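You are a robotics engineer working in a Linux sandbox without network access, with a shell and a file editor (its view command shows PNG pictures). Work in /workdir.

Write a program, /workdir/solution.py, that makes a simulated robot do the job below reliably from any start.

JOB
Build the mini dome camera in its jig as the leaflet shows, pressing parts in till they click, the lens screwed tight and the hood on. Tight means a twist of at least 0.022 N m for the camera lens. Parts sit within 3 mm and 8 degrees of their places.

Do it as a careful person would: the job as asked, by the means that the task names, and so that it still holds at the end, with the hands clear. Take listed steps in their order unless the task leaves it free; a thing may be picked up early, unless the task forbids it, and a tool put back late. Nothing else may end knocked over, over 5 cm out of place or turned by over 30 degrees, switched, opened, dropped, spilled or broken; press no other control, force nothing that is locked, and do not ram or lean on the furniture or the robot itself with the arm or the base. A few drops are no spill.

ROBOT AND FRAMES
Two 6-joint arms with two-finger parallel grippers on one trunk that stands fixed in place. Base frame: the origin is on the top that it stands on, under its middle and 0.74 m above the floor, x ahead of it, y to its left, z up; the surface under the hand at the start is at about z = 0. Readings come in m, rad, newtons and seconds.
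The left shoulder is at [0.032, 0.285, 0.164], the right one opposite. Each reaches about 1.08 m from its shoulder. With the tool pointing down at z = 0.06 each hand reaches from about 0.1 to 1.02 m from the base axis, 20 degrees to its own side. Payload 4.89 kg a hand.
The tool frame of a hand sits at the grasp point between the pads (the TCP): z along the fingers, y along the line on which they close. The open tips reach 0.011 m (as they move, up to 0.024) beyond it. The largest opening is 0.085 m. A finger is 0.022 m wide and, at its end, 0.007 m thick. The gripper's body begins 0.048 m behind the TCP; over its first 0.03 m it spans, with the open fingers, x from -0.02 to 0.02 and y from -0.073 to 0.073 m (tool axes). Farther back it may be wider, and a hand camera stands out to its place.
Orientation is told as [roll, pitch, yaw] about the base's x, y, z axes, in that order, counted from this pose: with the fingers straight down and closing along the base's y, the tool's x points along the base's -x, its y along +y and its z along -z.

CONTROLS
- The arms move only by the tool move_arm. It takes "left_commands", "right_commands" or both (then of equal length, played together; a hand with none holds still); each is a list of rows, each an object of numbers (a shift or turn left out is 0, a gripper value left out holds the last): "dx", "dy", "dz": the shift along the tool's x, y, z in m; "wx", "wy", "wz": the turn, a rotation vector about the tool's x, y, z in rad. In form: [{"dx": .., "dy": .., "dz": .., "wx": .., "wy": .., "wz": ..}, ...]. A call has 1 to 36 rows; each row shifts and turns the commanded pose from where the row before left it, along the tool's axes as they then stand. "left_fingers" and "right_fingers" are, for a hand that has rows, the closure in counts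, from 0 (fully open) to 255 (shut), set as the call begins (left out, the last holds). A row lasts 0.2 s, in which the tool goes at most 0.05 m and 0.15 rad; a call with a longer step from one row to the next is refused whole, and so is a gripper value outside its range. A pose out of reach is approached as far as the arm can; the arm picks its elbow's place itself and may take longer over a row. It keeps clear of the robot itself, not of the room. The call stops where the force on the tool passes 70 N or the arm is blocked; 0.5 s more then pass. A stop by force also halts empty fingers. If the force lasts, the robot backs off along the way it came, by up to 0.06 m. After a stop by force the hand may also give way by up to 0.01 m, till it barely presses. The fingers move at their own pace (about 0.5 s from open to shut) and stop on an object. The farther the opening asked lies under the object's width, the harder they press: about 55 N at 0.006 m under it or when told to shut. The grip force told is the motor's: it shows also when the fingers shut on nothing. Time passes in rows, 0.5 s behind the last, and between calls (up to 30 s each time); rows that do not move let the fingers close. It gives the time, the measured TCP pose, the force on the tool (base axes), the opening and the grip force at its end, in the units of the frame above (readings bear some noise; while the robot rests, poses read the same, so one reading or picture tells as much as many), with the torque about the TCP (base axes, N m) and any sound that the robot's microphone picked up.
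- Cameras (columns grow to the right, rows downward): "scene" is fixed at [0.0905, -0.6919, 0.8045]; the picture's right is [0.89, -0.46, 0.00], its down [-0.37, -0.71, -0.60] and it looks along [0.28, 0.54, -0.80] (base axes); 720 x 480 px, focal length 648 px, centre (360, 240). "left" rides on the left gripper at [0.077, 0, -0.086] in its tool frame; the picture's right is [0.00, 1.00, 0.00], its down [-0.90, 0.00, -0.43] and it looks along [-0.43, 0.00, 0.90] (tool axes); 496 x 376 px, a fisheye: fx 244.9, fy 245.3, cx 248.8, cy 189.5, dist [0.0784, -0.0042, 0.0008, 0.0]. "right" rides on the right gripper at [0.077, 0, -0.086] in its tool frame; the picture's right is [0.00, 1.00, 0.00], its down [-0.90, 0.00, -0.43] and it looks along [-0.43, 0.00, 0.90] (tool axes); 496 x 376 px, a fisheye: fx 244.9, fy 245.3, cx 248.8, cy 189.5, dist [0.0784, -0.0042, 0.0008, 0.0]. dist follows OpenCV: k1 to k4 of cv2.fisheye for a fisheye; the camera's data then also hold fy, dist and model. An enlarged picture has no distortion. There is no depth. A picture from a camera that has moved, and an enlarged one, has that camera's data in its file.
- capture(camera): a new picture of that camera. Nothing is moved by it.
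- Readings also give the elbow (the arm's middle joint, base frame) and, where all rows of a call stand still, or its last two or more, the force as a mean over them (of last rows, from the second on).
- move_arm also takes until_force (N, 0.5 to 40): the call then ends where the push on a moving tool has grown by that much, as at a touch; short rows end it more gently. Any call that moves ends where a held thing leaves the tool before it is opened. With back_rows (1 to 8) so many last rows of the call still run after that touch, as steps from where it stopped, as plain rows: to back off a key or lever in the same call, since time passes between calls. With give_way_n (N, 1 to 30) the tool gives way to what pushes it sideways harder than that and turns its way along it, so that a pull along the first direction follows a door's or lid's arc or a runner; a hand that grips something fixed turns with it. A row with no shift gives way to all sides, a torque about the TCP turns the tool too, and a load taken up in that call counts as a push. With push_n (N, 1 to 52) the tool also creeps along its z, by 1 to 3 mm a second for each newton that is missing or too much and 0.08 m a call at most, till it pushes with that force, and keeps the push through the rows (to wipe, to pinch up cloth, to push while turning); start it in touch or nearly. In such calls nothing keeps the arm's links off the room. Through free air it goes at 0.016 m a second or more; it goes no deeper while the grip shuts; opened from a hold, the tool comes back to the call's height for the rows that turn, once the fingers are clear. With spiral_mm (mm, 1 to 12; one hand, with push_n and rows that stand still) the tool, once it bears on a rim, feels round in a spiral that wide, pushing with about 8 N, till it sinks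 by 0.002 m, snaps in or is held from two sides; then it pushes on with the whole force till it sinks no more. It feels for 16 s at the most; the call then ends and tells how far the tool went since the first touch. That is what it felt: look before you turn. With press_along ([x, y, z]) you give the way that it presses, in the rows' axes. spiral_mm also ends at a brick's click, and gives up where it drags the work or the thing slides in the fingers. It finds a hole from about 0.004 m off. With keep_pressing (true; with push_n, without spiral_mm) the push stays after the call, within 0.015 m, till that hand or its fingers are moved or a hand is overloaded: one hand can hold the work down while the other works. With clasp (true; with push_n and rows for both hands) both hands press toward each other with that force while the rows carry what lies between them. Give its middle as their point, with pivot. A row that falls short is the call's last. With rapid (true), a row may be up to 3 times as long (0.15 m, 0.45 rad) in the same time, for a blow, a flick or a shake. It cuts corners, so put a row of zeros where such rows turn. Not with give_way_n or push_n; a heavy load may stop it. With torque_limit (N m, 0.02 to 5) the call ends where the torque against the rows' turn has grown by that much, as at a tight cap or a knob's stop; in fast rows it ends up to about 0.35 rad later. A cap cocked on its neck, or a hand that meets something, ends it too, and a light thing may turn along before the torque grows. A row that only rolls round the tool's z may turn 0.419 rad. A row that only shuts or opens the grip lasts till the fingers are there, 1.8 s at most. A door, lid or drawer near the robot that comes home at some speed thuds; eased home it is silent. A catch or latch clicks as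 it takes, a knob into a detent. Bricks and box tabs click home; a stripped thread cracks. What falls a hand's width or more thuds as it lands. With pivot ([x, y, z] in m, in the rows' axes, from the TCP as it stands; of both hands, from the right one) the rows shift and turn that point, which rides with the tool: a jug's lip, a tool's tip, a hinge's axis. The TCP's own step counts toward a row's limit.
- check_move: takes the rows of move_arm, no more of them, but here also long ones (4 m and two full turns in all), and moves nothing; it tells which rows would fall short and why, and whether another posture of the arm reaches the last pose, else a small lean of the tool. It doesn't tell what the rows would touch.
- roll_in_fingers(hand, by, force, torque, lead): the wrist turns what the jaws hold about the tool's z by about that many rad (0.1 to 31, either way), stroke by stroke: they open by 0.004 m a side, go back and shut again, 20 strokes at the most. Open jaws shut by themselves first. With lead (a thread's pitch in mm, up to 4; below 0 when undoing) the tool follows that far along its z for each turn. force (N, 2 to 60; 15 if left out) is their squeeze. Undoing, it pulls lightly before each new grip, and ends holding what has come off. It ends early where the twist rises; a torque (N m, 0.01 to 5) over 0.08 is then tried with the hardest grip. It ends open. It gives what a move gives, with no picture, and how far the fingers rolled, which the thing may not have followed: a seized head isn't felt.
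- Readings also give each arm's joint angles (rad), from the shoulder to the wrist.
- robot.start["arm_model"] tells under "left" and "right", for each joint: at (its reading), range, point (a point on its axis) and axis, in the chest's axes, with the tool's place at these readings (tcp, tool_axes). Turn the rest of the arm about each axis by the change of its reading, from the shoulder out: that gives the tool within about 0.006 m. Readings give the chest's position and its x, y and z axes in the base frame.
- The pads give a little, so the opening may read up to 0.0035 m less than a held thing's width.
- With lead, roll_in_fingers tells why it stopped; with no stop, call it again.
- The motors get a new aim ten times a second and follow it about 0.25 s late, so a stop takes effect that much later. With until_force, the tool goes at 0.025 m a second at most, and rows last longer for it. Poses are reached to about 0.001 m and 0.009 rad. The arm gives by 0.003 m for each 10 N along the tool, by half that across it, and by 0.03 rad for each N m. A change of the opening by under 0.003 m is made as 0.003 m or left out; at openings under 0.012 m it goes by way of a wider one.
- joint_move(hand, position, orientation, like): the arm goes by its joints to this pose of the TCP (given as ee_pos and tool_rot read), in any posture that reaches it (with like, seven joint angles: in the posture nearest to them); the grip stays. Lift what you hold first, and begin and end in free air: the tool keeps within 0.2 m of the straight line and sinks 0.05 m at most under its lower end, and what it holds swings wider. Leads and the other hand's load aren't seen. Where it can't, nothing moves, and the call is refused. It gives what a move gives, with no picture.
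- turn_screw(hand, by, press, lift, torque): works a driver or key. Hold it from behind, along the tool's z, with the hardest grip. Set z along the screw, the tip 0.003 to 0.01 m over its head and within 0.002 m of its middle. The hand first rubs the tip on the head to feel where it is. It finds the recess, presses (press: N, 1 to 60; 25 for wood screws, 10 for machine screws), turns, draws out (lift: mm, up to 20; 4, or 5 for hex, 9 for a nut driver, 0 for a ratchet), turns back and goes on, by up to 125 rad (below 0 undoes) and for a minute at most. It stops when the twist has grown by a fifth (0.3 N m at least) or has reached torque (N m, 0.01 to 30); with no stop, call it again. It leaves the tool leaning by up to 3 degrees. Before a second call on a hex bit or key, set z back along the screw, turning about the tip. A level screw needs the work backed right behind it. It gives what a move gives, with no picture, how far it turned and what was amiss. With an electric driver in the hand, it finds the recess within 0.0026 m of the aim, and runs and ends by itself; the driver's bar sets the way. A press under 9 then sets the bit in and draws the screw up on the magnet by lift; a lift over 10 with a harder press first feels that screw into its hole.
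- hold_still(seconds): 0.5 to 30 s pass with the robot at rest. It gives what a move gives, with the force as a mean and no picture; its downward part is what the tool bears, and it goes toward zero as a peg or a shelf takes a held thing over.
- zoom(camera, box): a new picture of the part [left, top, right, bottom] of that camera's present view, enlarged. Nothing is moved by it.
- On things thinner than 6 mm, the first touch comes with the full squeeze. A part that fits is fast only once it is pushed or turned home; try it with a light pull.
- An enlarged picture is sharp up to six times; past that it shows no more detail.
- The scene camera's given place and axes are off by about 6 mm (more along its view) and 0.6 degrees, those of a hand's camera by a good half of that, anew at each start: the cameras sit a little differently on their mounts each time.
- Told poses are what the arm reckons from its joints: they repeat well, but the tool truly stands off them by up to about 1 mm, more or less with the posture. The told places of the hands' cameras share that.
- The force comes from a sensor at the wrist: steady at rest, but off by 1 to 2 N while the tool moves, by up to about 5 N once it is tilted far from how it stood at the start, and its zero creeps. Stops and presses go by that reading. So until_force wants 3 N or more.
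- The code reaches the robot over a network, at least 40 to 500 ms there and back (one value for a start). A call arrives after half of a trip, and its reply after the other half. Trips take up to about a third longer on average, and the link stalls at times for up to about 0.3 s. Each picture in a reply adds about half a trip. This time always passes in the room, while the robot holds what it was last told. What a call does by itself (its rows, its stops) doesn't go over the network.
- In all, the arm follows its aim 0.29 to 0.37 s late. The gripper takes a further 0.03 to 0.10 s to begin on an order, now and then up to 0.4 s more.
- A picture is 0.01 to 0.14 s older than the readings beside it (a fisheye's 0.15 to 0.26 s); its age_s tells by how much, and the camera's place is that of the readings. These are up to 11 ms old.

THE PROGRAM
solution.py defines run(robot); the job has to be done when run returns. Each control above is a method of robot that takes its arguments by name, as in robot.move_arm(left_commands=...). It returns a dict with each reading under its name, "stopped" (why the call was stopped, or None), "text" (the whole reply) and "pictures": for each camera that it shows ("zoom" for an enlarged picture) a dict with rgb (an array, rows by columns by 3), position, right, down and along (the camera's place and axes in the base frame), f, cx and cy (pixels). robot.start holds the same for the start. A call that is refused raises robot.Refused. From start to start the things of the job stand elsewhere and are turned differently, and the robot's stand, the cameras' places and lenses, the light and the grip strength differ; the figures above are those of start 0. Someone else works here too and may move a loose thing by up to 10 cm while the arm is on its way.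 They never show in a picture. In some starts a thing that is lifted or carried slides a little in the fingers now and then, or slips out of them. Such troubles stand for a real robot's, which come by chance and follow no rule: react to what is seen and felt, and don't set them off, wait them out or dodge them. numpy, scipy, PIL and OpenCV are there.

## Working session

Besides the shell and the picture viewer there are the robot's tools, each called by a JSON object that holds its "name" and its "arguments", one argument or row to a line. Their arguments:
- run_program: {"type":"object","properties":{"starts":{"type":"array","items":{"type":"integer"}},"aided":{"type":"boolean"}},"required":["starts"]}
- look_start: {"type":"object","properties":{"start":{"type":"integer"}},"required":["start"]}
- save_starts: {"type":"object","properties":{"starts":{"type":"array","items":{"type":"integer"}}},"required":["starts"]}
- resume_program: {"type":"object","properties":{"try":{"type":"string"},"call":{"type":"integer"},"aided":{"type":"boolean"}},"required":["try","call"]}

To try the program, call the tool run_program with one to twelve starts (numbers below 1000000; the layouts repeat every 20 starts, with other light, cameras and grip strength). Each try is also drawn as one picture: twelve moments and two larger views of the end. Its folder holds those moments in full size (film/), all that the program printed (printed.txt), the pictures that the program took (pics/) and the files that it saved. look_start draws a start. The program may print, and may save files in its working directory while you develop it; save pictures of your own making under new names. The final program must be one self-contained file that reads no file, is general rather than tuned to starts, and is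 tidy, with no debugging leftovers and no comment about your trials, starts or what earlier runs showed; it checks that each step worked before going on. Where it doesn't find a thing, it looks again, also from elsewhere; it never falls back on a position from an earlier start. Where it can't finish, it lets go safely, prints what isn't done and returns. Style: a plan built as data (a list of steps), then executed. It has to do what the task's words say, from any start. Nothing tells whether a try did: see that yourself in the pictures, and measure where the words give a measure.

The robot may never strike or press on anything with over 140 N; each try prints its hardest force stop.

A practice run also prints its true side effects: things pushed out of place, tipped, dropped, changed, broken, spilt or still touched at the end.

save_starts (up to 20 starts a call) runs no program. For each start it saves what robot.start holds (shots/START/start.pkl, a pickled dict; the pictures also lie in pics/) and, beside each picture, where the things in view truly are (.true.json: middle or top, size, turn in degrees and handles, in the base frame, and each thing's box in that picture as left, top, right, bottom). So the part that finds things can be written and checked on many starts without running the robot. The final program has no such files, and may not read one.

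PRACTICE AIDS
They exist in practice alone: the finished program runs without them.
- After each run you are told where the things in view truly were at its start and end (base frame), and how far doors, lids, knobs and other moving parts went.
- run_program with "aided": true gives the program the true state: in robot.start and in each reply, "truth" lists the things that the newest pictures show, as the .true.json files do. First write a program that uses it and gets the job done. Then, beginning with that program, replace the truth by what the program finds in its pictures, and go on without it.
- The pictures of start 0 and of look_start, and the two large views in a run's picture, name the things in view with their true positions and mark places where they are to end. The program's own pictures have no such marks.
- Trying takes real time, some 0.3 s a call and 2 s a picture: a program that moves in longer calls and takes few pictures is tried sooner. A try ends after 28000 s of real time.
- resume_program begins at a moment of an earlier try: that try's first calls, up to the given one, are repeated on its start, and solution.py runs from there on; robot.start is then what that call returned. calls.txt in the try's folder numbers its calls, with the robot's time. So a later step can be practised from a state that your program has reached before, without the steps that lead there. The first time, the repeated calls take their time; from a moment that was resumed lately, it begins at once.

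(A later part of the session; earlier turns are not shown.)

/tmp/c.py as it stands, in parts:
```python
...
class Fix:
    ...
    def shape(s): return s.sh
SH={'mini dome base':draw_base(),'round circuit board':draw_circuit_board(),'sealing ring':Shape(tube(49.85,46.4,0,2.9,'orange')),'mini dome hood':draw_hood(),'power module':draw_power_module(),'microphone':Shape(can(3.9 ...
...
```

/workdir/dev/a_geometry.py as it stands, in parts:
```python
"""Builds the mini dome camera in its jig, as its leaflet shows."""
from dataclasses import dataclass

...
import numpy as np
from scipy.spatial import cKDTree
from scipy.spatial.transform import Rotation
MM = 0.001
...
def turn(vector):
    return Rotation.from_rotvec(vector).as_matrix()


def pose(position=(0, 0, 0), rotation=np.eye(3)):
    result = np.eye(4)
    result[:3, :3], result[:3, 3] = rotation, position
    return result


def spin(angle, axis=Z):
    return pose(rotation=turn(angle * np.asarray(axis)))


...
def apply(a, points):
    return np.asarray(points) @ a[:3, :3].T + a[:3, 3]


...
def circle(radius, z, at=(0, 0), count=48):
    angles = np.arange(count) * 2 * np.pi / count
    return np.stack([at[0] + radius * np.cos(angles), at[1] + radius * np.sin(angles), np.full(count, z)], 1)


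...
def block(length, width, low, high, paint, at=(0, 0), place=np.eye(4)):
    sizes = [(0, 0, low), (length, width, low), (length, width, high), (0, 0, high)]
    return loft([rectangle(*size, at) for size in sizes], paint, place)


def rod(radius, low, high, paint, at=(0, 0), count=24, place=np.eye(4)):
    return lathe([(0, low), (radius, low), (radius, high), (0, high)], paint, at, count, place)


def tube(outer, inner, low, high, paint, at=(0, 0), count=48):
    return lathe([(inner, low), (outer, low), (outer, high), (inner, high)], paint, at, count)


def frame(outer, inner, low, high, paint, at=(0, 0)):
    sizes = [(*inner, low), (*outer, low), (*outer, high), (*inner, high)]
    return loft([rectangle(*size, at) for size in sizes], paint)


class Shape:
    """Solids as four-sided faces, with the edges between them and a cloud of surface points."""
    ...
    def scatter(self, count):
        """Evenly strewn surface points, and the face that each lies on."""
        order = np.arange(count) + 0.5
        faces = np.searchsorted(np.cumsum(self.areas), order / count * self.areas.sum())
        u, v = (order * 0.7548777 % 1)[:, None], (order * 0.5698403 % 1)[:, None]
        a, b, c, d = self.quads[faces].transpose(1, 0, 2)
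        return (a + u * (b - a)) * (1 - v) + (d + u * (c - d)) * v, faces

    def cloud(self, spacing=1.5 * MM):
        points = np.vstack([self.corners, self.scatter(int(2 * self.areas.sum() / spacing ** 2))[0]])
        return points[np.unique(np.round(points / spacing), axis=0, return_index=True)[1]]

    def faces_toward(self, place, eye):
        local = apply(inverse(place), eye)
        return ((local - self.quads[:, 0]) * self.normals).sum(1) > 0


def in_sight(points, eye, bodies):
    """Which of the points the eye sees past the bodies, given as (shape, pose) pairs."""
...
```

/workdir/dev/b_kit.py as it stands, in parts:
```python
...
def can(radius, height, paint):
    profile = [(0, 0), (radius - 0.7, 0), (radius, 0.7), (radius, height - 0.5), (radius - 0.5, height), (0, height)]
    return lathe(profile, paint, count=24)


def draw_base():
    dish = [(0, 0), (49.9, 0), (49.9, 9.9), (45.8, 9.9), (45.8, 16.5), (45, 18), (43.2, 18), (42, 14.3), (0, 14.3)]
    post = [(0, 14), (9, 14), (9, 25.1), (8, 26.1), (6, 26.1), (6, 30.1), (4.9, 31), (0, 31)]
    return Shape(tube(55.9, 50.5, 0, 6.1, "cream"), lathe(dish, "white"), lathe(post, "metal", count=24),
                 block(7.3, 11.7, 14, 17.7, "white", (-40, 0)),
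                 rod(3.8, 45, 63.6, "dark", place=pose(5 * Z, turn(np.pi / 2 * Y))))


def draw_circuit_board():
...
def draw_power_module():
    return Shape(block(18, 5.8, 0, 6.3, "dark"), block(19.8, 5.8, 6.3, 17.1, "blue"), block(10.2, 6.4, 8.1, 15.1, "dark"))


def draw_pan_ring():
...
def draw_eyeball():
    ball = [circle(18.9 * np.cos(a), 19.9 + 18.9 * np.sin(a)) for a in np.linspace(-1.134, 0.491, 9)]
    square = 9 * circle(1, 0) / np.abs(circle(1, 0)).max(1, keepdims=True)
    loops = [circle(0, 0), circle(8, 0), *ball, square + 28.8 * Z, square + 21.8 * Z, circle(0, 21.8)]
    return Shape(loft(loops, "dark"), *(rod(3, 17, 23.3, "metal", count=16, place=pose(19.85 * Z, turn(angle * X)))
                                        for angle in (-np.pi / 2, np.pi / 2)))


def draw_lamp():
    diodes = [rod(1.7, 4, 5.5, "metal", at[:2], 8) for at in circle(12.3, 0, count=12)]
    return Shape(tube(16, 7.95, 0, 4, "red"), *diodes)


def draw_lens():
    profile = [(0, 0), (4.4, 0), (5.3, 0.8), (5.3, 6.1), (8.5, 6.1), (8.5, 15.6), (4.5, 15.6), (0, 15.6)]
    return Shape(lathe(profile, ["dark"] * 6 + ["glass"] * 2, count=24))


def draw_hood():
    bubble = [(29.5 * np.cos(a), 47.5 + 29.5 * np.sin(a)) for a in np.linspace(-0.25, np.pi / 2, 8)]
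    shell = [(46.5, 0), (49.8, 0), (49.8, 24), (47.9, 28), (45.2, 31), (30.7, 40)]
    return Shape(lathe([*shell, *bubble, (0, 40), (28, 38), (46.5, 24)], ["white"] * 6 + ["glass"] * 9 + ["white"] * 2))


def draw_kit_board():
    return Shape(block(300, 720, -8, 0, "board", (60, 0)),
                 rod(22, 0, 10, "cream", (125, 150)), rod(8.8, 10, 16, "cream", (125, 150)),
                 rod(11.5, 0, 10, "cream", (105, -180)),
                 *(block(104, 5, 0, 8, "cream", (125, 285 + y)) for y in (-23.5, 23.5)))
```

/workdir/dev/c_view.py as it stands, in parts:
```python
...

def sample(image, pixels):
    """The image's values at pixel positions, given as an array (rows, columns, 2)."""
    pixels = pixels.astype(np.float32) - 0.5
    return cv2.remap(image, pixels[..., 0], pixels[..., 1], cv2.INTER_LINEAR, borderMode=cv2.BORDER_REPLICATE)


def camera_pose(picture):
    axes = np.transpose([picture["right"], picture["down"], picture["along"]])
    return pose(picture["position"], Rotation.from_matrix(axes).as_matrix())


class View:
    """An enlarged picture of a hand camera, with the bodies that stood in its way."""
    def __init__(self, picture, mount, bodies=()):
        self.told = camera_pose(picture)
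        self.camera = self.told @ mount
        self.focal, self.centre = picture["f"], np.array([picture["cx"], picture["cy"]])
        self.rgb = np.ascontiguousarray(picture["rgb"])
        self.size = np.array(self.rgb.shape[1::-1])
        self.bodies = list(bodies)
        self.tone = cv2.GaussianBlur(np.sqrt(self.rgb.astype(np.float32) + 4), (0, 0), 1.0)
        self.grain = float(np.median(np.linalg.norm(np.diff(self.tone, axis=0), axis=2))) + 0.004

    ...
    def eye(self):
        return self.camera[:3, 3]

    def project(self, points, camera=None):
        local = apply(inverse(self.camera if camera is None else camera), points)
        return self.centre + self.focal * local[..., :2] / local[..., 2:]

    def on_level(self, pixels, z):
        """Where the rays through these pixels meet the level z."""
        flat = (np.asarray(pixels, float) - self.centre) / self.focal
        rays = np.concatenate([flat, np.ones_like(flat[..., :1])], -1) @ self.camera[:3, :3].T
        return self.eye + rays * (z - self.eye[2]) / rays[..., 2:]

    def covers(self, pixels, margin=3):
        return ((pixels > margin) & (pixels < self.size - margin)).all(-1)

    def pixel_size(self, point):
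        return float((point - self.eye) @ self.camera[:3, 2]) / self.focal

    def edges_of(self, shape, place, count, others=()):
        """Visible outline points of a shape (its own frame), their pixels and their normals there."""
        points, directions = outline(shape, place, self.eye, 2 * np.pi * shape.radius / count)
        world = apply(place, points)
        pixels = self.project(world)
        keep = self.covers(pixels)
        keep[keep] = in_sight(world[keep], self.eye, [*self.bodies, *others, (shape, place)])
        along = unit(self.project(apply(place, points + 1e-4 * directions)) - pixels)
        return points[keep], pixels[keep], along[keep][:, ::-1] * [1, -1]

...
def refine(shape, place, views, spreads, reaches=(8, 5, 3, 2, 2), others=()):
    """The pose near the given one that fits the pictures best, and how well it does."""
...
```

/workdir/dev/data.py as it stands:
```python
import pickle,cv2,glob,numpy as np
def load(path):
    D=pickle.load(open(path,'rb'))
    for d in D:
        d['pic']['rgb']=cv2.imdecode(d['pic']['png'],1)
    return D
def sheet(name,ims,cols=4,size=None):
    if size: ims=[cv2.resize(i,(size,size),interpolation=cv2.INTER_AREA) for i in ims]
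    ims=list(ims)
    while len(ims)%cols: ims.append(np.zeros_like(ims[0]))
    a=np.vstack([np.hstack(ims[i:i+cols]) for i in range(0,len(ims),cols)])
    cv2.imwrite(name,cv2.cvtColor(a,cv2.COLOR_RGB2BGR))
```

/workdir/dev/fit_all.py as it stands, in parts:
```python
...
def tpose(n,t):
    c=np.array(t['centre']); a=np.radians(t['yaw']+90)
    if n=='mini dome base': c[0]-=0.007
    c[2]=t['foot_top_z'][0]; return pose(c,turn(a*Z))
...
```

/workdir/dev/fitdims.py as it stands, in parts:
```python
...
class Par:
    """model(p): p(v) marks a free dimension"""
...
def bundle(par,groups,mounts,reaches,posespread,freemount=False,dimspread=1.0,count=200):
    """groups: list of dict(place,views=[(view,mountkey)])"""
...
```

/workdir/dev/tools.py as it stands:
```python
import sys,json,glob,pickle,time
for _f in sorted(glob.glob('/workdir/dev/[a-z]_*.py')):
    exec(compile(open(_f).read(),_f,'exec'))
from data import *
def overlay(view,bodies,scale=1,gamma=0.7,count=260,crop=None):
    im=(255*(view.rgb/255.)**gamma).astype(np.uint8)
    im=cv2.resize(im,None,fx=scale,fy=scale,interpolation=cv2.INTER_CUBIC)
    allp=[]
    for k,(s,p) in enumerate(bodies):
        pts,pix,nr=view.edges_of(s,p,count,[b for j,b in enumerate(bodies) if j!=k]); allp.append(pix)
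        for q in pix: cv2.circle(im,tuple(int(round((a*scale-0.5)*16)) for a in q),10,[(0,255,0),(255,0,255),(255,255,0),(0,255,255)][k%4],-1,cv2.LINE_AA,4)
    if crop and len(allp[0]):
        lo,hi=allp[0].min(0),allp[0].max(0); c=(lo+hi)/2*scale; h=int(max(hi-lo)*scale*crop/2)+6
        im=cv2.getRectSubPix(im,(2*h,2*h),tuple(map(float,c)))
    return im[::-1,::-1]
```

View /workdir/pics/a.png

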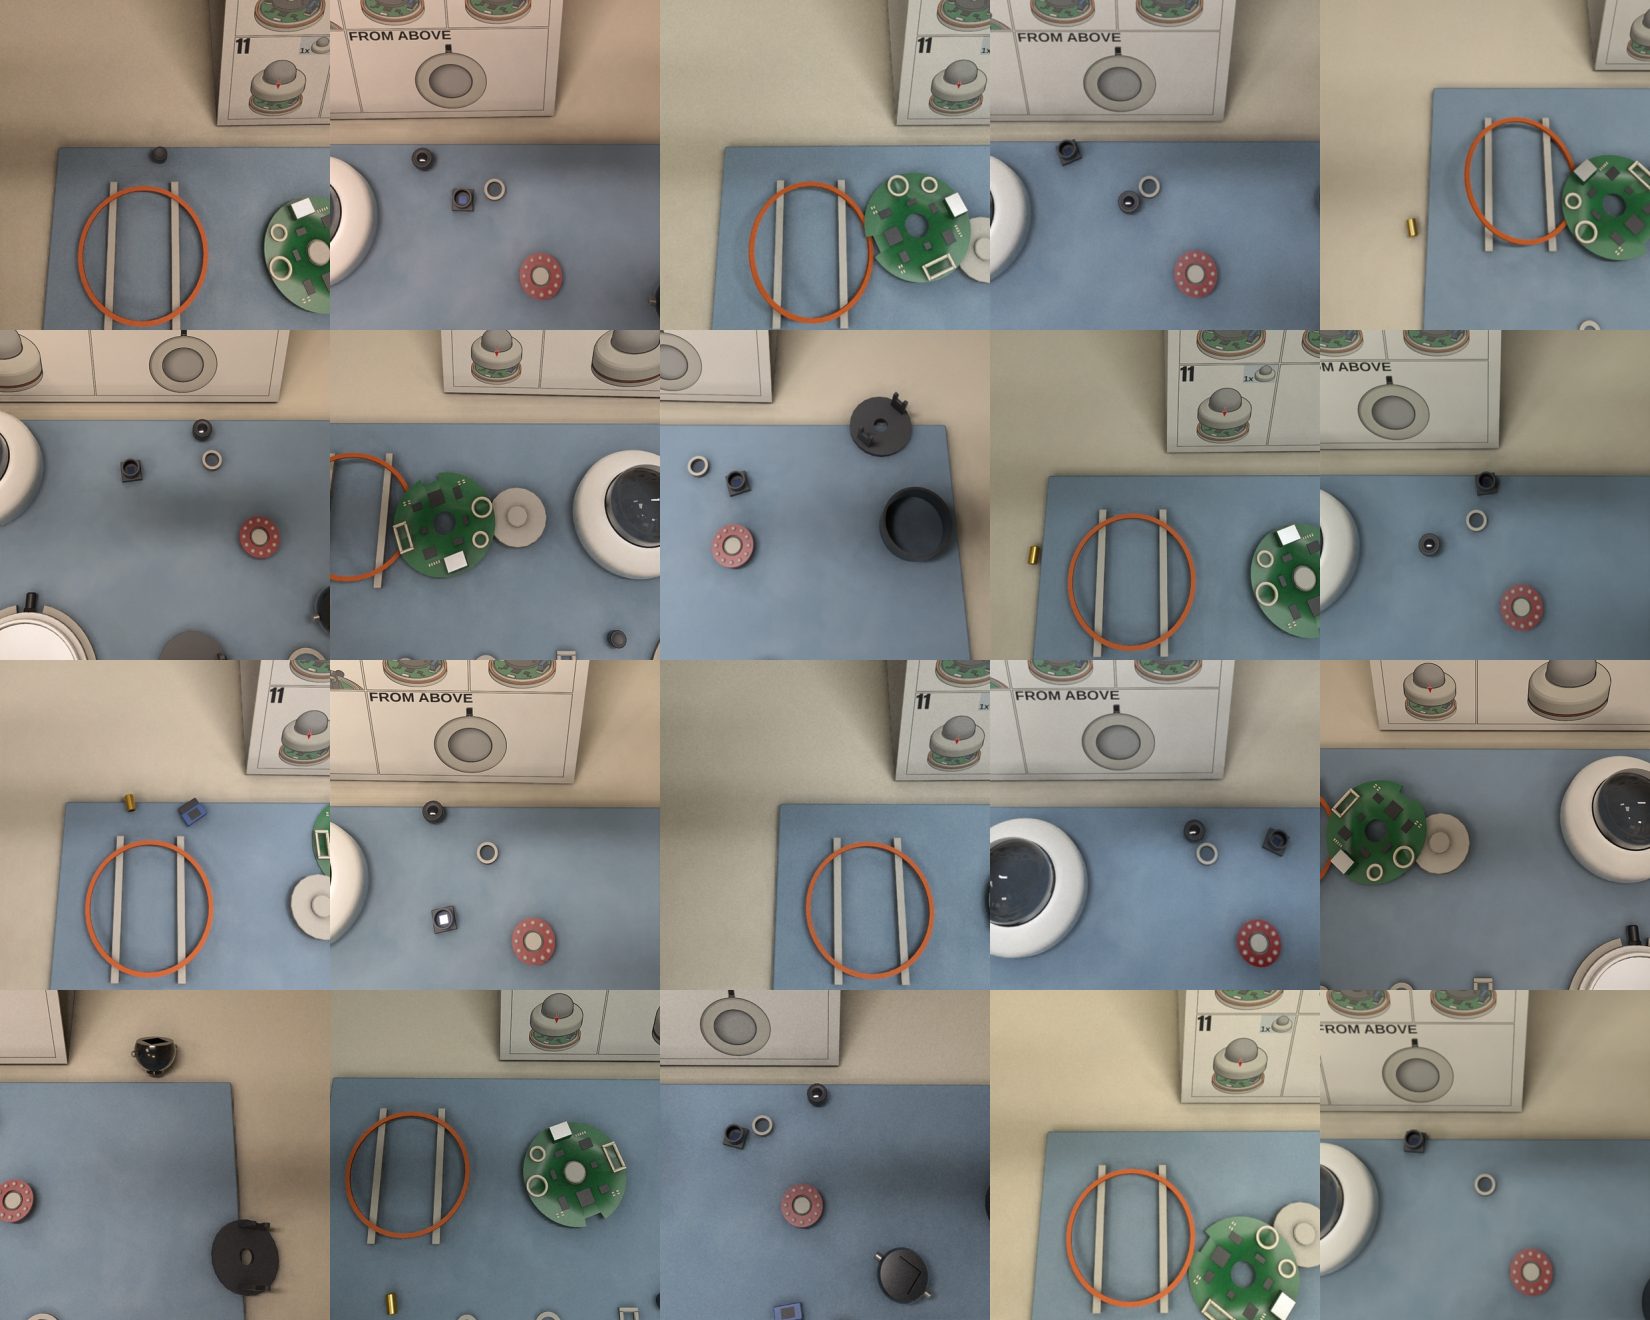

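```bash
cd /workdir/dev; export OMP_NUM_THREADS=1 OPENBLAS_NUM_THREADS=1; cat > /tmp/c2.py <<'E'
exec(open('/tmp/c.py').read().split('out={}')[0])
import collections
MO=pickle.load(open('/workdir/dev/mounts008.pkl','rb')); F=collections.defaultdict(list); P={}
for s in MO:
    D=load(f'/workdir/runs/008_start{s}/data.pkl'); T=D[-1]['truth']
    V=[View(d['pic'],MO[s][d['hand']]) for d in D]; ref={}
    base=tpose('mini dome base',T['mini dome base'])
    for h in('left','right'):
        px=[]
        for d,v in zip(D,V):
            if d['tag']=='calib' and d['hand']==h:
                q=v.project(apply(base,circle(70,0)*MM)); q=q[v.covers(q)].astype(int); px.append(v.rgb[q[:,1],q[:,0]])
        ref[h]=np.median(np.vstack(px),0)
    print(s,ref)
    def feat(rgb,h):
        g=np.log((rgb+6.)/(ref[h]+6)); return np.c_[g[:,0]-g[:,1],g[:,2]-g[:,1],g.mean(1)]
    for n,sh in SH.items():
        ids=[i for i,d in enumerate(D) if d['tag']==('calib' if n=='mini dome base' else n) and np.hypot(*(d['tool'][:2,3]-d['truth'][n]['centre'][:2]))<0.02]
        if not ids: continue
        t=D[ids[-1]]['truth'][n]; vs=[V[i] for i in ids]
        if n in('power module','microphone'):
            c=np.array(t['centre']); al=[pose(c,turn(a*Z)@turn(np.pi/2*X))@pose(-sh.middle) for a in np.radians(np.arange(0,360,15))]
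            pl,su=max((refine(sh,p,vs,[.002]*3+[.02,.02,.2]) for p in al),key=lambda r:r[1])
        elif t.get('tilt',0)>3: continue
        else: pl,su=refine(sh,tpose(n,t),vs,[.002]*3+[.02,.02,.05])
        P[s,n]=pl,su
        if su<0.4: print('   low',n,round(su,2)); continue
        pts,fc=sh.scatter(300); W=apply(pl,pts)
        for i,(d,v) in enumerate(zip(D,V)):
            if i not in ids and d['tag']!='survey': continue
            q=v.project(W); k=v.covers(q)&sh.faces_toward(pl,v.eye)[fc]
            if k.sum()<20: continue
            k[k]=in_sight(W[k],v.eye,[(sh,pl)]); q=q[k].astype(int); f=feat(v.rgb[q[:,1],q[:,0]],d['hand'])
            for p in set(sh.paints[fc[k]]): F[p,n[-9:]].append(f[sh.paints[fc[k]]==p])
    rng=np.random.default_rng(0)
    for d,v in zip(D,V):
        if d['tag']=='survey':
            q=rng.integers(0,496,(200,2)); w=v.on_level(q,0.004)-base[:3,3]; f=feat(v.rgb[q[:,1],q[:,0]],d['hand'])
            inb=(abs(w[:,0]-.06)<.14)&(abs(w[:,1])<.35); F['board',''].append(f[inb]); F['table',''].append(f[(abs(w[:,1])>.37)&(w[:,0]>-.05)])
for k in sorted(F):
    f=np.vstack(F[k]); print('%-7s %-10s'%k,' | '.join(' '.join('%5.2f'%x for x in np.percentile(f[:,j],[10,50,90])) for j in range(3)))
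for n in SH: print(n[-9:],np.round(np.percentile([P[k][1] for k in P if k[1]==n],[0,50,100]),2),end='; ')
pickle.dump(P,open('/workdir/dev/poses008.pkl','wb'))
E
time python3 /tmp/c2.py | sed 's/array//g'
```

```text
100 {'left': ([107. , 114. , 118.5]), 'right': ([115.5, 120. , 127. ])}
103 {'left': ([ 94. , 110. , 123.5]), 'right': ([ 98., 113., 128.])}
106 {'left': ([ 99.5, 114. , 123. ]), 'right': ([116. , 123.5, 128.5])}
108 {'left': ([111. , 121. , 130.5]), 'right': ([109. , 121.5, 134. ])}
110 {'left': ([ 95. , 111.5, 121.5]), 'right': ([ 93. , 110.5, 120. ])}
111 {'left': ([114. , 127. , 139.5]), 'right': ([129., 139., 147.])}
112 {'left': ([ 87.5, 104. , 117. ]), 'right': ([109. , 128. , 147.5])}
116 {'left': ([100. , 107. , 112.5]), 'right': ([104., 111., 119.])}
117 {'left': ([ 84.5,  99.5, 107.5]), 'right': ([100., 113., 126.])}
118 {'left': ([107.5, 122.5, 127. ]), 'right': ([107., 122., 129.])}
blue    er module  -0.26 -0.08  0.00 |  0.05  0.22  0.35 | -0.87 -0.45 -0.05
board              -0.01  0.01  0.14 | -0.15 -0.01  0.01 | -0.37  0.05  0.26
cream   dome base   0.08  0.16  0.19 | -0.20 -0.17 -0.08 | -0.57 -0.02  0.31
cream   uit board   0.02  0.14  0.19 | -0.43 -0.27 -0.20 | -0.80 -0.16  0.40
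dark    a eyeball  -0.01  0.12  0.25 | -0.29 -0.09  0.00 | -2.05 -0.97 -0.05
dark    dome base  -0.02  0.14  0.17 | -0.12 -0.09  0.01 | -1.39 -0.75 -0.34
dark    er module   0.00  0.13  0.18 | -0.16 -0.08  0.04 | -1.35 -0.67 -0.31
dark    ge sensor   0.00  0.10  0.16 | -0.12 -0.06  0.12 | -1.81 -0.99 -0.50
dark    mera lens   0.01  0.07  0.17 | -0.14 -0.06 -0.00 | -1.25 -0.84 -0.46
dark    ome liner  -0.03  0.02  0.14 | -0.12 -0.03  0.02 | -1.56 -0.93 -0.44
dark    pan ring    0.07  0.14  0.17 | -0.14 -0.09 -0.05 | -1.42 -0.75 -0.35
dark    speaker    -0.01  0.05  0.15 | -0.12 -0.05  0.01 | -1.24 -0.84 -0.33
dark    uit board  -0.18  0.15  0.19 | -0.39 -0.12 -0.09 | -1.37 -0.73 -0.30
glass   dome hood   0.05  0.13  0.17 | -0.16 -0.11 -0.03 | -0.96 -0.52  0.09
glass   mera lens   0.13  0.18  0.23 | -0.13 -0.04  0.09 | -1.50 -1.13 -0.41
gold    icrophone   0.14  0.33  0.43 | -1.16 -0.78 -0.25 | -0.89 -0.51  0.03
green   uit board  -0.66 -0.40 -0.07 | -0.63 -0.51 -0.25 | -1.09 -0.75 -0.20
metal   a eyeball   0.03  0.12  0.19 | -0.21 -0.12 -0.03 | -0.73 -0.38 -0.00
metal   dome base   0.12  0.15  0.18 | -0.18 -0.13 -0.09 | -0.67 -0.27  0.47
metal   lamp ring   0.24  0.31  0.63 | -0.19 -0.15 -0.13 | -0.58 -0.07  0.20
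metal   uit board  -0.73 -0.09  0.16 | -0.69 -0.26 -0.11 | -1.42 -0.68  0.55
orange  ling ring   0.46  0.74  0.87 | -0.81 -0.56 -0.23 | -0.96 -0.28 -0.02
red     lamp ring   0.37  0.61  1.01 | -0.20 -0.11 -0.04 | -1.07 -0.45 -0.01
table               0.18  0.20  0.21 | -0.25 -0.22 -0.20 | -0.03  0.26  0.46
white   dome base   0.12  0.15  0.18 | -0.18 -0.13 -0.09 | -0.33  0.21  0.65
white   dome hood   0.05  0.15  0.18 | -0.19 -0.14 -0.05 | -0.21  0.13  0.48
dome base [0.6  0.76 0.82]; uit board [0.74 0.76 0.79]; ling ring [0.86 0.92 0.94]; dome hood [0.69 0.71 0.74]; er module [0.49 0.71 0.76]; icrophone [0.72 0.76 0.8 ]; speaker [0.48 0.69 0.75]; pan ring [0.67 0.74 0.83]; a eyeball [0.68 0.7  0.76]; ge sensor [0.62 0.72 0.77]; mera lens [0.6  0.74 0.8 ]; lamp ring [0.57 0.66 0.69]; ome liner [0.8  0.83 0.85]; 
real	0m13.557s
user	0m13.001s
sys	0m0.203s
```

```bash
cd /workdir/dev; cat >> b_kit.py <<'E'


@dataclass(frozen=True)
class Pinch:
    """Where the pads can meet a part (mm): between which faces, and how far the tips go past the middle."""
    middle: tuple
    closing: tuple
    width: float
    depth: float


class Part:
    """A part of the kit; symmetry counts the turns about z that leave it the same (0: it is round)."""

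    def __init__(self, name, shape, paint, symmetry, seat, pinches=()):
        self.name, self.shape, self.paint, self.symmetry, self.pinches = name, shape, paint, symmetry, pinches
        self.seat = pose(MM * np.array(seat))
        self.cloud = shape.cloud()
        self.attitudes = self.ways_to_rest()

    def spins(self, steps=24):
        count = self.symmetry or steps
        return [spin(2 * np.pi * number / count) for number in range(count)]

    def ways_to_rest(self):
        """The directions, in the part's frame, that can point down as it rests; upright comes first."""
        faces = ConvexHull(self.shape.corners).equations
        weight = self.shape.scatter(500)[0].mean(0)
        feet = weight - faces[:, :3] * (faces @ np.r_[weight, 1])[:, None]
        steady = faces[(np.c_[feet, np.ones(len(feet))] @ faces.T).max(1) < 0.1 * MM]
        found = [-Z]
        for down in steady[np.argsort(-steady @ np.r_[weight, 1]), :3]:
            if max((turned[:3, :3] @ down @ np.transpose(found)).max() for turned in self.spins()) < np.cos(0.4):
                found.append(down)
        return found


BASE = Part("base", draw_base(), "pale", 1, (0, 0, 0))
RING = Part("sealing ring", Shape(tube(49.85, 46.4, 0, 2.9, "orange")), "orange", 0, (0, 0, 9.9),
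            [Pinch((0, 47.5, 1.45), Y, 4.8, 2)])
CIRCUIT_BOARD = Part("circuit board", draw_circuit_board(), "green", 1, (0, 0, 14.3),
                     [Pinch((33.1, 0, 10), X, 12, 4.5), Pinch((33.1, 0, 10), Y, 15.8, 3.5)])
MICROPHONE = Part("microphone", Shape(can(3.9, 14, "gold"), rod(3.3, 14, 14.15, "dark", count=12)), "gold", 0,
                  (23.3, 23.3, 16.2), [Pinch((0, 0, 11), Y, 7.9, 3.2), Pinch((0, 0, 3), Y, 7.9, 3.2)])
SPEAKER = Part("speaker", Shape(can(5.9, 13.2, "dark")), "dark", 0, (0, 32.9, 16.2),
               [Pinch((0, 0, 10.2), Y, 11.9, 3.5), Pinch((0, 0, 2.5), Y, 11.9, 3.2)])
POWER_MODULE = Part("power module", draw_power_module(), "blue", 2, (0, -34, 16.2),
                    [Pinch((0, 0, 12.5), Y, 6.4, 4), Pinch((0, 0, 3), X, 18, 2.2), Pinch((0, 0, 3), Y, 6.4, 3)])
PAN_RING = Part("pan ring", draw_pan_ring(), "dark", 2, (0, 0, 26.1),
                [Pinch((0, 0, 18), Y, 46, 8), Pinch((0, 0, 3), X, 54.2, 2.2)])
EYEBALL = Part("eyeball", draw_eyeball(), "dark", 2, (0, 0, 32), [Pinch((0, 0, 19.9), X, 37.8, 7)])
SENSOR = Part("image sensor", Shape(block(17, 17, 0, 5.5, "dark"), tube(7.5, 5.85, 5.5, 16.9, "dark", count=24)),
              "dark", 4, (0, 0, 53.8), [Pinch((0, 0, 13.5), Y, 15, 4), Pinch((0, 0, 2.7), Y, 17, 2.2)])
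LAMP = Part("lamp ring", draw_lamp(), "red", 0, (0, 0, 60.8), [Pinch((0, 0, 2.2), Y, 32, 1.5)])
LENS = Part("lens", draw_lens(), "dark", 0, (0, 0, 64.6), [Pinch((0, 0, 12), Y, 17, 4), Pinch((0, 0, 2.8), Y, 10.6, 2.6)])
LINER = Part("liner", Shape(tube(26.8, 24.8, 0, 26.8, "dark")), "dark", 0, (0, 0, 32.1),
             [Pinch((0, 0, 20), Y, 53.6, 8), Pinch((0, 0, 5), Y, 53.6, 4)])
HOOD = Part("hood", draw_hood(), "pale", 0, (0, 0, 12.8), [Pinch((0, 0, 47.5), Y, 59, 5.5)])
KIT_BOARD = draw_kit_board()
BOARD_TOP = 8 * MM
E
sed -i 's/^from scipy.spatial import cKDTree/from numpy.lib.stride_tricks import sliding_window_view\nfrom scipy.spatial import ConvexHull, cKDTree/' a_geometry.py
sed -i 's/^from dataclasses import dataclass/from dataclasses import dataclass\nfrom functools import cached_property/' a_geometry.py
python3 - <<'E'
s=open('c_view.py').read()
s=s.replace('''def sample(image, pixels):''','''# Colours as log(red / green), log(blue / green) and log(brightness), each against the kit board's: mean, then spread.
COLOURS = {
    "board": ((0.00, 0.00, 0.00), (0.04, 0.04, 0.35)),
    "pale": ((0.17, -0.18, 0.15), (0.05, 0.07, 0.40)),
    "dark": ((0.11, -0.08, -1.00), (0.07, 0.08, 0.42)),
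    "blue": ((-0.10, 0.24, -0.50), (0.10, 0.11, 0.40)),
    "gold": ((0.34, -0.80, -0.45), (0.10, 0.28, 0.50)),
    "green": ((-0.40, -0.48, -0.70), (0.22, 0.16, 0.45)),
    "orange": ((0.74, -0.56, -0.35), (0.14, 0.18, 0.45)),
    "red": ((0.65, -0.12, -0.45), (0.24, 0.08, 0.45)),
}
LOOKS = {"white": "pale", "cream": "pale", "metal": "pale", "glass": "dark"}


def board_colour(pictures):
    """The kit board's colour as one camera shows it: the bluest large area in its pictures."""
    pixels = np.vstack([cv2.blur(rgb, (7, 7))[::4, ::4].reshape(-1, 3) for rgb in pictures]) + 6.0
    blueness = pixels[:, 2] / pixels[:, 0]
    return np.median(pixels[blueness > np.percentile(blueness, 96) * 0.93], axis=0)


def sample(image, pixels):''')
s=s.replace('''        self.bodies = list(bodies)
''','''        self.bodies, self.board_colour, self.reduced = list(bodies), None, {}
''')
s=s.replace('''    def edges_of(self, shape, place, count, others=()):''','''    @cached_property
    def colours(self):
        """For each colour, how likely each pixel is to have it."""
        logs = np.log((cv2.GaussianBlur(self.rgb.astype(np.float32), (0, 0), 1.0) + 6) / np.float32(self.board_colour))
        hue = np.stack([logs[..., 0] - logs[..., 1], logs[..., 2] - logs[..., 1], logs.mean(2)])
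        odds = np.array([(1 + (((hue - mean[:, None, None]) / spread[:, None, None]) ** 2).sum(0) / 8) ** -5.5 / spread.prod()
                         for mean, spread in np.float32(list(COLOURS.values()))])
        return dict(zip(COLOURS, odds / odds.sum(0)))

    def clues(self, shrink):
        """Shrunk maps of edges in eight directions and of the colours: above zero for, below zero against."""
        if shrink not in self.reduced:
            def shrunk(image):
                return cv2.resize(image, None, fx=1 / shrink, fy=1 / shrink, interpolation=cv2.INTER_AREA)

            across, down = (cv2.Sobel(shrunk(self.tone), -1, *order) / 8 for order in ((1, 0), (0, 1)))
            cosine, sine = (across ** 2 - down ** 2).sum(2), 2 * (across * down).sum(2)
            power, near = np.hypot(cosine, sine) + 1e-9, np.ones((3, 3))
            ridges = power / (power + (4 * self.grain) ** 2 * shrink) * power / cv2.dilate(power, near)
            facing = [np.maximum(0, cosine * np.cos(a) + sine * np.sin(a)) / power for a in np.arange(8) * np.pi / 4]
            edges = [cv2.GaussianBlur(cv2.dilate(np.float32(ridges * each ** 2), near), (0, 0), 1.0) for each in facing]
            self.reduced[shrink] = np.array([*edges, *map(shrunk, self.colours.values())]) - np.float32(0.3)
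        return self.reduced[shrink]

    def patches(self, colour, z):
        """The middle, on the level z, and the length of each patch of a colour."""
        mask = cv2.morphologyEx(np.uint8(self.colours[colour] > 0.5), cv2.MORPH_OPEN, np.ones((3, 3)))
        for border in cv2.findContours(mask, cv2.RETR_LIST, cv2.CHAIN_APPROX_SIMPLE)[0]:
            if cv2.contourArea(border, True) < -12:
                middle, radius = cv2.minEnclosingCircle(border)
                point = self.on_level(middle, z)
                yield point, 2 * radius * self.pixel_size(point)

    def faces_of(self, shape, place, count, others=()):
        """Pixels of visible surface points, the colour that each should have, and weights that favour rare colours."""
        points, faces = shape.scatter(count)
        keep = shape.faces_toward(place, self.eye)[faces]
        keep[keep] = in_sight(apply(place, points[keep]), self.eye, [*self.bodies, *others, (shape, place)])
        colours = np.array([list(COLOURS).index(LOOKS.get(paint, paint)) for paint in shape.paints[faces[keep]]], int)
        weights = np.bincount(colours)[colours] ** -0.5
        return self.project(apply(place, points[keep])), colours, weights / (weights.sum() + 1e-9)

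    def evidence(self, shape, place, offsets, others=()):
        """How far the picture speaks for the shape lying at each of the offsets from a place."""
        middle = apply(place, shape.middle)
        shrink = max(1.0, round(shape.radius / self.pixel_size(middle) / 15) / 2)
        _, pixels, normals = self.edges_of(shape, place, 50, others, margin=-200)
        dots, colours, weights = self.faces_of(shape, place, 200, others)
        layers = np.r_[np.round(np.arctan2(normals[:, 1], normals[:, 0]) * 8 / np.pi).astype(int) % 8, 8 + colours]
        weights = np.r_[np.full(len(pixels), 0.6 / (len(pixels) + 5)), 0.4 * weights].astype(np.float32)
        spots = (np.vstack([pixels, dots]) // shrink).astype(int)
        shifts = np.round((self.project(middle + offsets) - self.project(middle)) / shrink).astype(int)
        if not len(spots):
            return np.zeros(len(offsets))
        corner, window = spots.min(0) + shifts.min(0), np.ptp(shifts, axis=0) + 1
        maps = cut_out(self.clues(shrink), corner, np.ptp(spots, axis=0) + window)
        spots, shifts = spots - spots.min(0), shifts - shifts.min(0)
        total = np.tensordot(weights, sliding_window_view(maps, window[::-1], (1, 2))[layers, spots[:, 1], spots[:, 0]], 1)
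        return total[shifts[:, 1], shifts[:, 0]]

    def edges_of(self, shape, place, count, others=(), margin=3):''')
s=s.replace('''keep = self.covers(pixels)
''','''keep = self.covers(pixels, margin)
''')
s=s.replace('''def camera_pose(picture):''','''def cut_out(maps, corner, size):
    """A window of the maps, with zeros where it lies outside them."""
    window = np.zeros((len(maps), *size[::-1]), np.float32)
    low, high = np.clip([corner, corner + size], 0, maps.shape[:0:-1])
    if (high > low).all():
        (left, top), (right, bottom) = low - corner, high - corner
        window[:, top:bottom, left:right] = maps[:, low[1]:high[1], low[0]:high[0]]
    return window


def camera_pose(picture):''')
open('c_view.py','w').write(s)
E
export OMP_NUM_THREADS=1 OPENBLAS_NUM_THREADS=1; python3 - <<'E'
from tools import *
for p in (BASE,RING,CIRCUIT_BOARD,MICROPHONE,SPEAKER,POWER_MODULE,PAN_RING,EYEBALL,SENSOR,LAMP,LENS,LINER,HOOD): print(p.name,len(p.cloud),[a.round(1).tolist() for a in p.attitudes][:7],len(p.attitudes))
pal=dict(board=(90,110,140),pale=(220,220,200),dark=(0,0,0),blue=(0,0,255),gold=(255,255,0),green=(0,200,0),orange=(255,128,0),red=(255,0,100))
ims=[]
for s,ks in ((100,(3,7,6,0)),(108,(1,2,6,9)),(116,(1,7,0,8)),(111,(3,4,6,7))):
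    D=load(f'../runs/008_start{s}/data.pkl'); S=[d for d in D if d['tag']=='survey']
    ref={h:board_colour([d['pic']['rgb'] for d in S if d['hand']==h]) for h in('left','right')}; print(ref)
    for k in ks:
        v=View(S[k]['pic'],np.eye(4)); v.board_colour=ref[S[k]['hand']]
        ims.append(sum(v.colours[c][...,None]*np.array(pal[c]) for c in pal).astype(np.uint8)[::-1,::-1])
sheet('../pics/a.png',ims,4,330)
E
```

```text
base 12761 [[-0.0, -0.0, -1.0], [0.0, 0.0, 1.0], [1.0, 0.0, 0.0]] 3
sealing ring 1676 [[-0.0, -0.0, -1.0], [-0.0, -0.0, 1.0], [0.8, -0.7, 0.0]] 3
circuit board 5826 [[-0.0, -0.0, -1.0], [-0.2, -0.0, 1.0], [1.0, 0.0, 0.2], [0.9, -0.4, 0.0], [0.9, 0.4, 0.0], [0.6, -0.8, -0.0], [0.6, 0.8, -0.0]] 14
microphone 216 [[-0.0, -0.0, -1.0], [-0.1, 1.0, -0.0], [0.0, 0.0, 1.0]] 3
speaker 325 [[-0.0, -0.0, -1.0], [0.6, 0.8, -0.0], [-0.0, -0.0, 1.0], [0.1, 0.7, -0.7]] 4
power module 580 [[-0.0, -0.0, -1.0], [0.0, -1.0, 0.0], [-0.0, -0.0, 1.0], [-1.0, 0.0, 0.0]] 4
pan ring 3180 [[-0.0, -0.0, -1.0], [0.8, -0.0, 0.6], [-0.0, -0.0, 1.0], [0.6, 0.8, 0.2], [0.6, -0.8, 0.2], [0.1, 1.0, 0.1]] 6
eyeball 2366 [[-0.0, -0.0, -1.0], [-0.0, 0.0, 1.0], [-0.3, 0.7, -0.6], [0.3, 0.7, -0.6], [-0.6, 0.4, -0.6], [0.6, 0.4, -0.6], [-0.8, 0.1, -0.6]] 18
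image sensor 836 [[-0.0, -0.0, -1.0], [0.0, 1.0, 0.1], [-0.0, -0.0, 1.0], [-0.6, 0.7, 0.4]] 4
lamp ring 947 [[-0.0, -0.0, -1.0], [0.0, -0.0, 1.0], [1.0, 0.2, 0.0]] 3
lens 506 [[-0.0, -0.0, -1.0], [0.0, 0.0, 1.0], [-0.9, 0.4, -0.0], [-0.8, 0.3, -0.5]] 4
liner 4321 [[-0.0, -0.0, -1.0], [-0.0, -0.0, 1.0], [0.7, -0.8, -0.0]] 3
hood 17378 [[-0.0, -0.0, -1.0], [-0.8, 0.2, 0.5], [-0.1, 0.0, 1.0]] 3
{'left': array([121., 128., 133.]), 'right': array([117., 121., 128.])}
{'left': array([128., 139., 149.]), 'right': array([125., 139., 152.])}
{'left': array([117., 126., 131.]), 'right': array([112., 120., 128.])}
{'left': array([148., 163., 177.]), 'right': array([139., 149., 156.])}
```

View /workdir/pics/a.png

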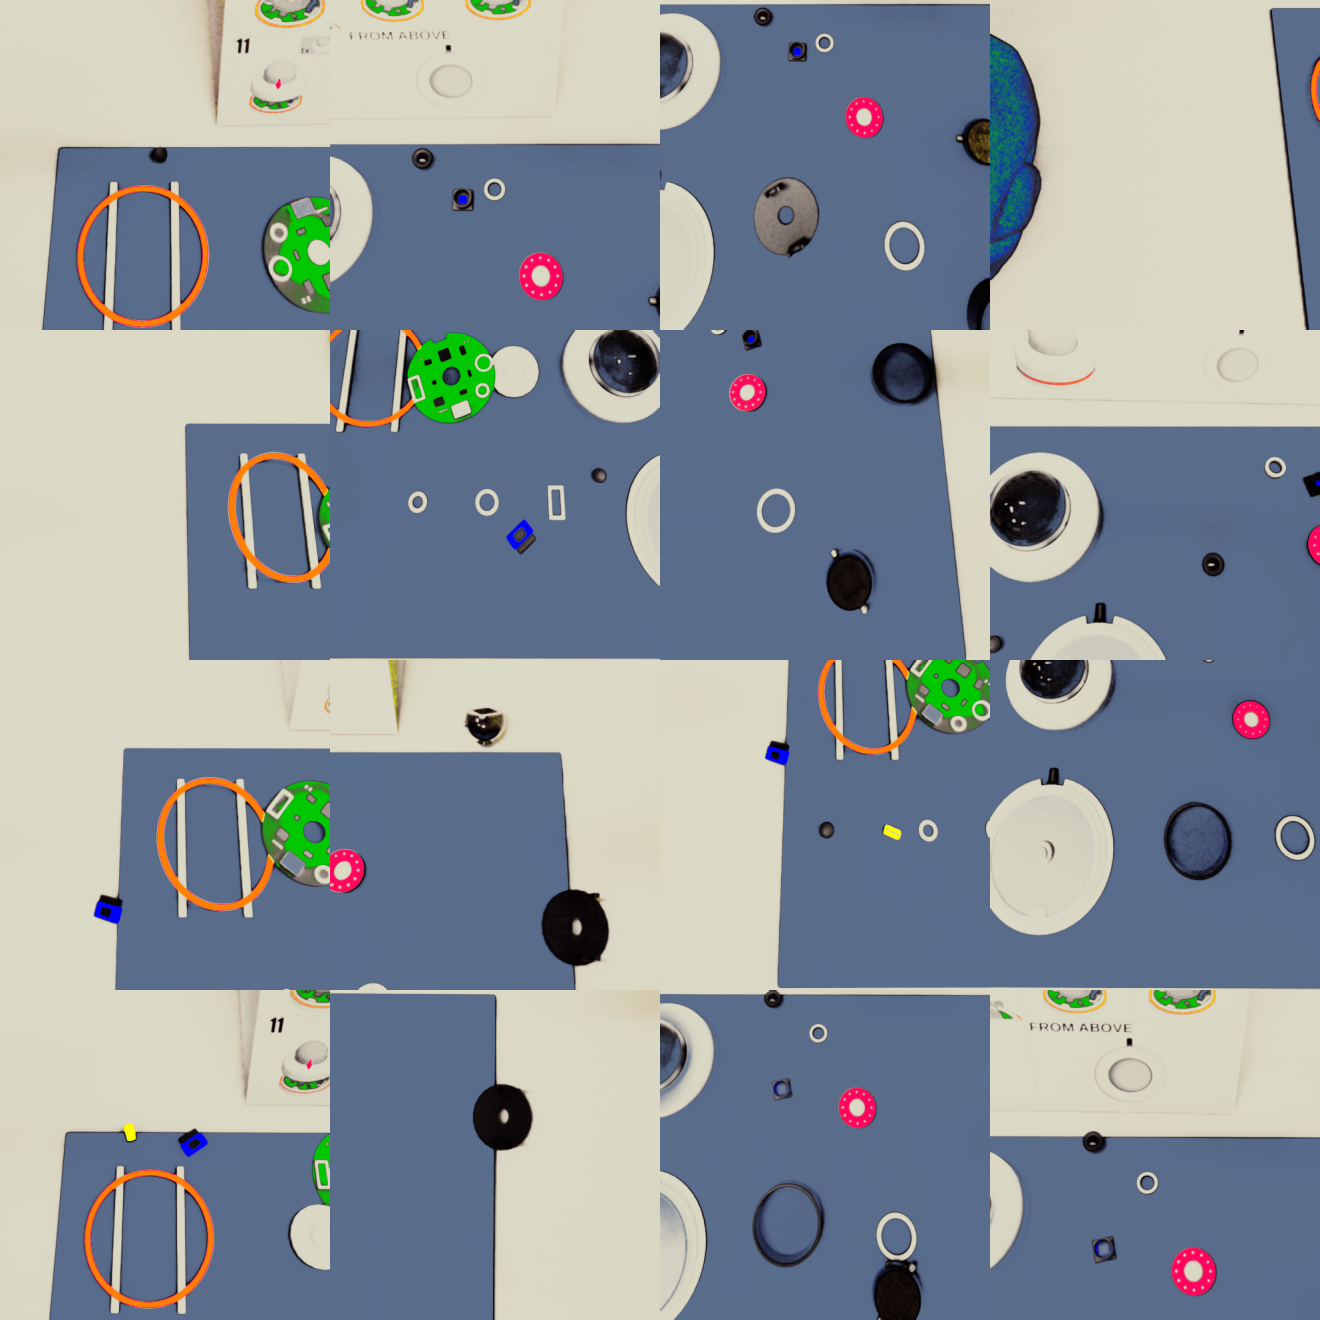

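```bash
cd /workdir/dev; export OMP_NUM_THREADS=1 OPENBLAS_NUM_THREADS=1; cat > /tmp/f.py <<'E'
import sys; sys.path.insert(0,'/workdir/dev')
from fitdims import *
from fit_all import tpose
MO=pickle.load(open('/workdir/dev/mounts008.pkl','rb'))
def fx(p):
    return Shape(block(p(300,'L'),p(720,'W'),-8,0,'board',(p(60,'bx'),0)),
      rod(p(22,'pr'),0,p(10,'ph'),'cream',(p(125,'px'),p(150,'py'))),rod(p(8.8,'gr'),10,p(14,'gh'),'cream',(p(125,'px'),p(150,'py'))),
      *(block(p(104,'rl'),p(5,'rw'),0,p(8,'rh'),'cream',(p(125,'rx'),p(285,'ry')+s*p(23.5,'rd'))) for s in(1,-1)),
      frame((p(25,'mo'),p(13,'mow')),(p(20,'mi'),p(8,'miw')),0,p(4,'mh'),'cream',(p(10,'mx'),p(105,'my'))),
      tube(p(9,'so'),p(6.5,'si'),0,p(4,'sh'),'cream',(p(10,'sx'),p(165,'sy'))),
      tube(p(7,'uo'),p(4.5,'ui'),0,p(4,'uh'),'cream',(p(10,'ux'),p(225,'uy'))),
      tube(p(8.5,'lo'),p(6,'li'),0,p(4,'lh'),'cream',(p(165,'lx'),p(-140,'ly'))),
      tube(p(16,'eo'),p(12,'ei'),0,p(4,'eh'),'cream',(p(10,'ex'),p(-210,'ey'))))
def lf(p):
    return Shape(block(p(329,'L'),p(420,'W'),-p(4,'t'),0,'white',(p(329,'L')/2,0),place=pose([0,0,p(2,'z')],turn(-np.radians(p(54,'a'))*Y))))
G=[];GL=[];mounts={}
for s in MO:
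    D=load(f'/workdir/runs/008_start{s}/data.pkl'); T=D[-1]['truth']; b=tpose('mini dome base',T['mini dome base']); b[2,3]=0.008
    for h in MO[s]: mounts[s,h]=MO[s][h]
    G.append(dict(place=b,views=[(View(d['pic'],np.eye(4)),(s,d['hand'])) for d in D if d['tag'] not in('calib',)]))
    t=T['dome leaflet']; a=np.radians(t['yaw']+90)
    GL.append(dict(place=pose([*t['centre'][:2],0],turn(a*Z))@pose([-0.096,0,0]),views=[(View(d['pic'],np.eye(4)),(s,d['hand'])) for d in D if d['tag']=='survey']))
print(t)
par=Par(fx); bundle(par,G[:6],mounts,[8,6,4,3,2],[.0003,.0003,.0001,1e-5,1e-5,.001],dimspread=2,count=1200)
pl=Par(lf); bundle(pl,GL,mounts,[8,6,4,3,2],[.0005,.0005,.0001,1e-5,1e-5,.005],dimspread=3,count=400)
ims=[overlay(G[3]['views'][k][0],[(par.shape(),G[3]['place'])],1,count=900) for k in(2,7)]+[overlay(GL[0]['views'][k][0],[(pl.shape(),GL[0]['place'])],1,count=500) for k in(3,7)]
sheet('/workdir/pics/a.png',ims,4)
E
time python3 /tmp/f.py
```

```text
{'name': 'dome leaflet', 'centre': [0.577, -0.088, 0.133], 'size': [0.42, 0.193, 0.265], 'yaw': -90.0, 'tilt': 0, 'foot_top_z': [0.0, 0.265]}
support 0.618 L=298.97 W=719.08 bx=60.07 pr=23.83 ph=9.88 px=125.04 py=149.87 gr=8.18 gh=12.79 rl=107.61 rw=5.78 rh=7.87 rx=125.19 ry=284.82 rd=25.01 mo=26.74 mow=12.54 mi=19.27 miw=6.49 mh=3.55 mx=10.72 my=104.80 so=7.96 si=5.85 sh=5.94 sx=9.69 sy=164.59 uo=6.90 ui=4.35 uh=4.34 ux=9.79 uy=224.44 lo=8.41 li=5.35 lh=4.11 lx=165.62 ly=-140.57 eo=15.92 ei=12.39 eh=4.22 ex=9.76 ey=-209.95
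support 0.916 L=329.00 W=420.62 t=0.37 z=3.78 a=59.93
real	0m29.165s
user	0m26.316s
sys	0m1.982s
```

View /workdir/pics/a.png

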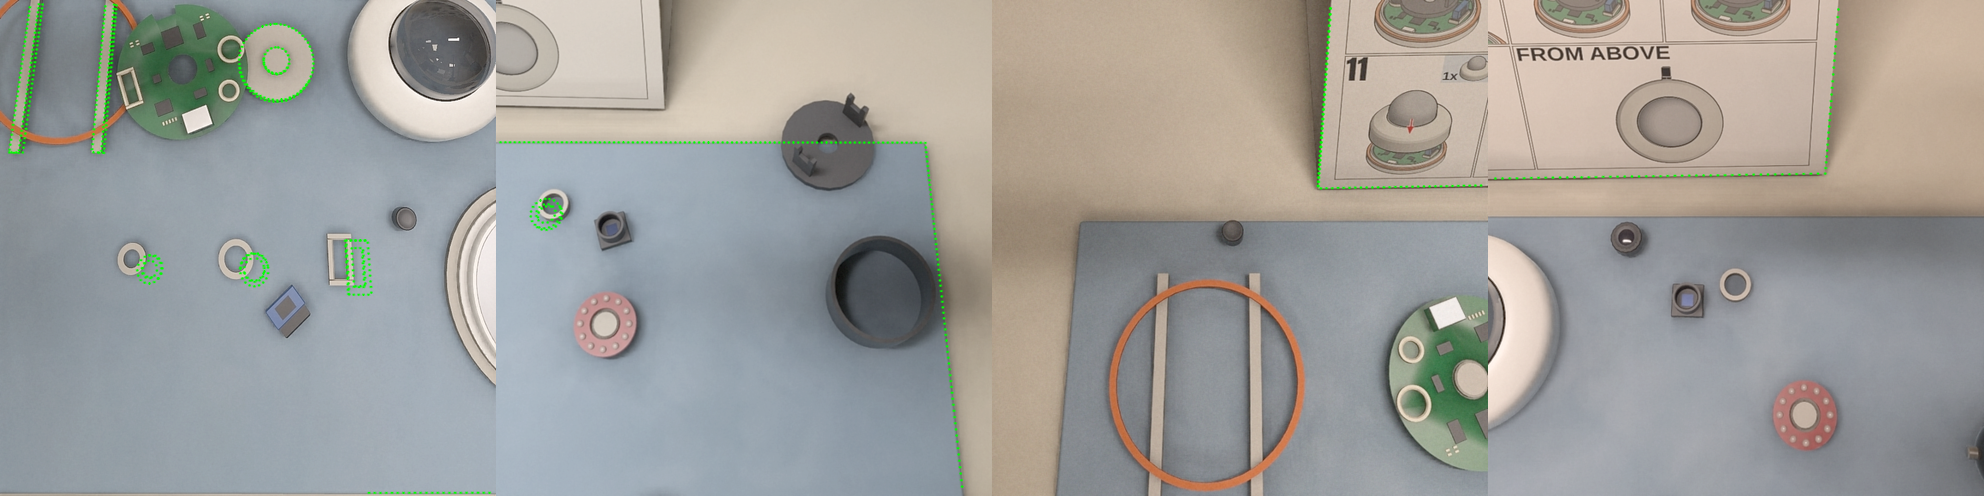

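```bash
cd /workdir/dev; export OMP_NUM_THREADS=1 OPENBLAS_NUM_THREADS=1; sed -i "s/p(10,'mx'),p(105,/p(15,'mx'),p(115,/; s/p(10,'sx'),p(165,/p(15,'sx'),p(175,/; s/p(10,'ux'),p(225,/p(15,'ux'),p(235,/; s/p(165,'lx'),p(-140,/p(170,'lx'),p(-135,/; s/p(10,'ex'),p(-210,/p(15,'ex'),p(-215,/; s/^pl=Par.*//; s/^ims=.*/ims=[overlay(G[3]['views'][k][0],[(par.shape(),G[3]['place'])],1,count=900) for k in(2,6,7)]/; s/ims,4/ims,3/; s/G\[:6\]/G[:4]/" /tmp/f.py; python3 /tmp/f.py | tail -1
```

```text
support 0.652 L=298.96 W=719.38 bx=60.28 pr=23.81 ph=9.87 px=125.27 py=150.14 gr=8.19 gh=12.72 rl=107.56 rw=5.79 rh=7.84 rx=125.47 ry=285.10 rd=25.00 mo=25.73 mow=13.59 mi=19.51 miw=7.67 mh=3.89 mx=15.30 my=115.13 so=10.00 si=6.77 sh=3.20 sx=15.26 sy=175.15 uo=7.99 ui=4.74 uh=3.42 ux=15.26 uy=235.14 lo=7.80 li=5.59 lh=4.07 lx=169.61 ly=-134.58 eo=14.53 ei=13.39 eh=3.76 ex=12.01 ey=-212.23
```

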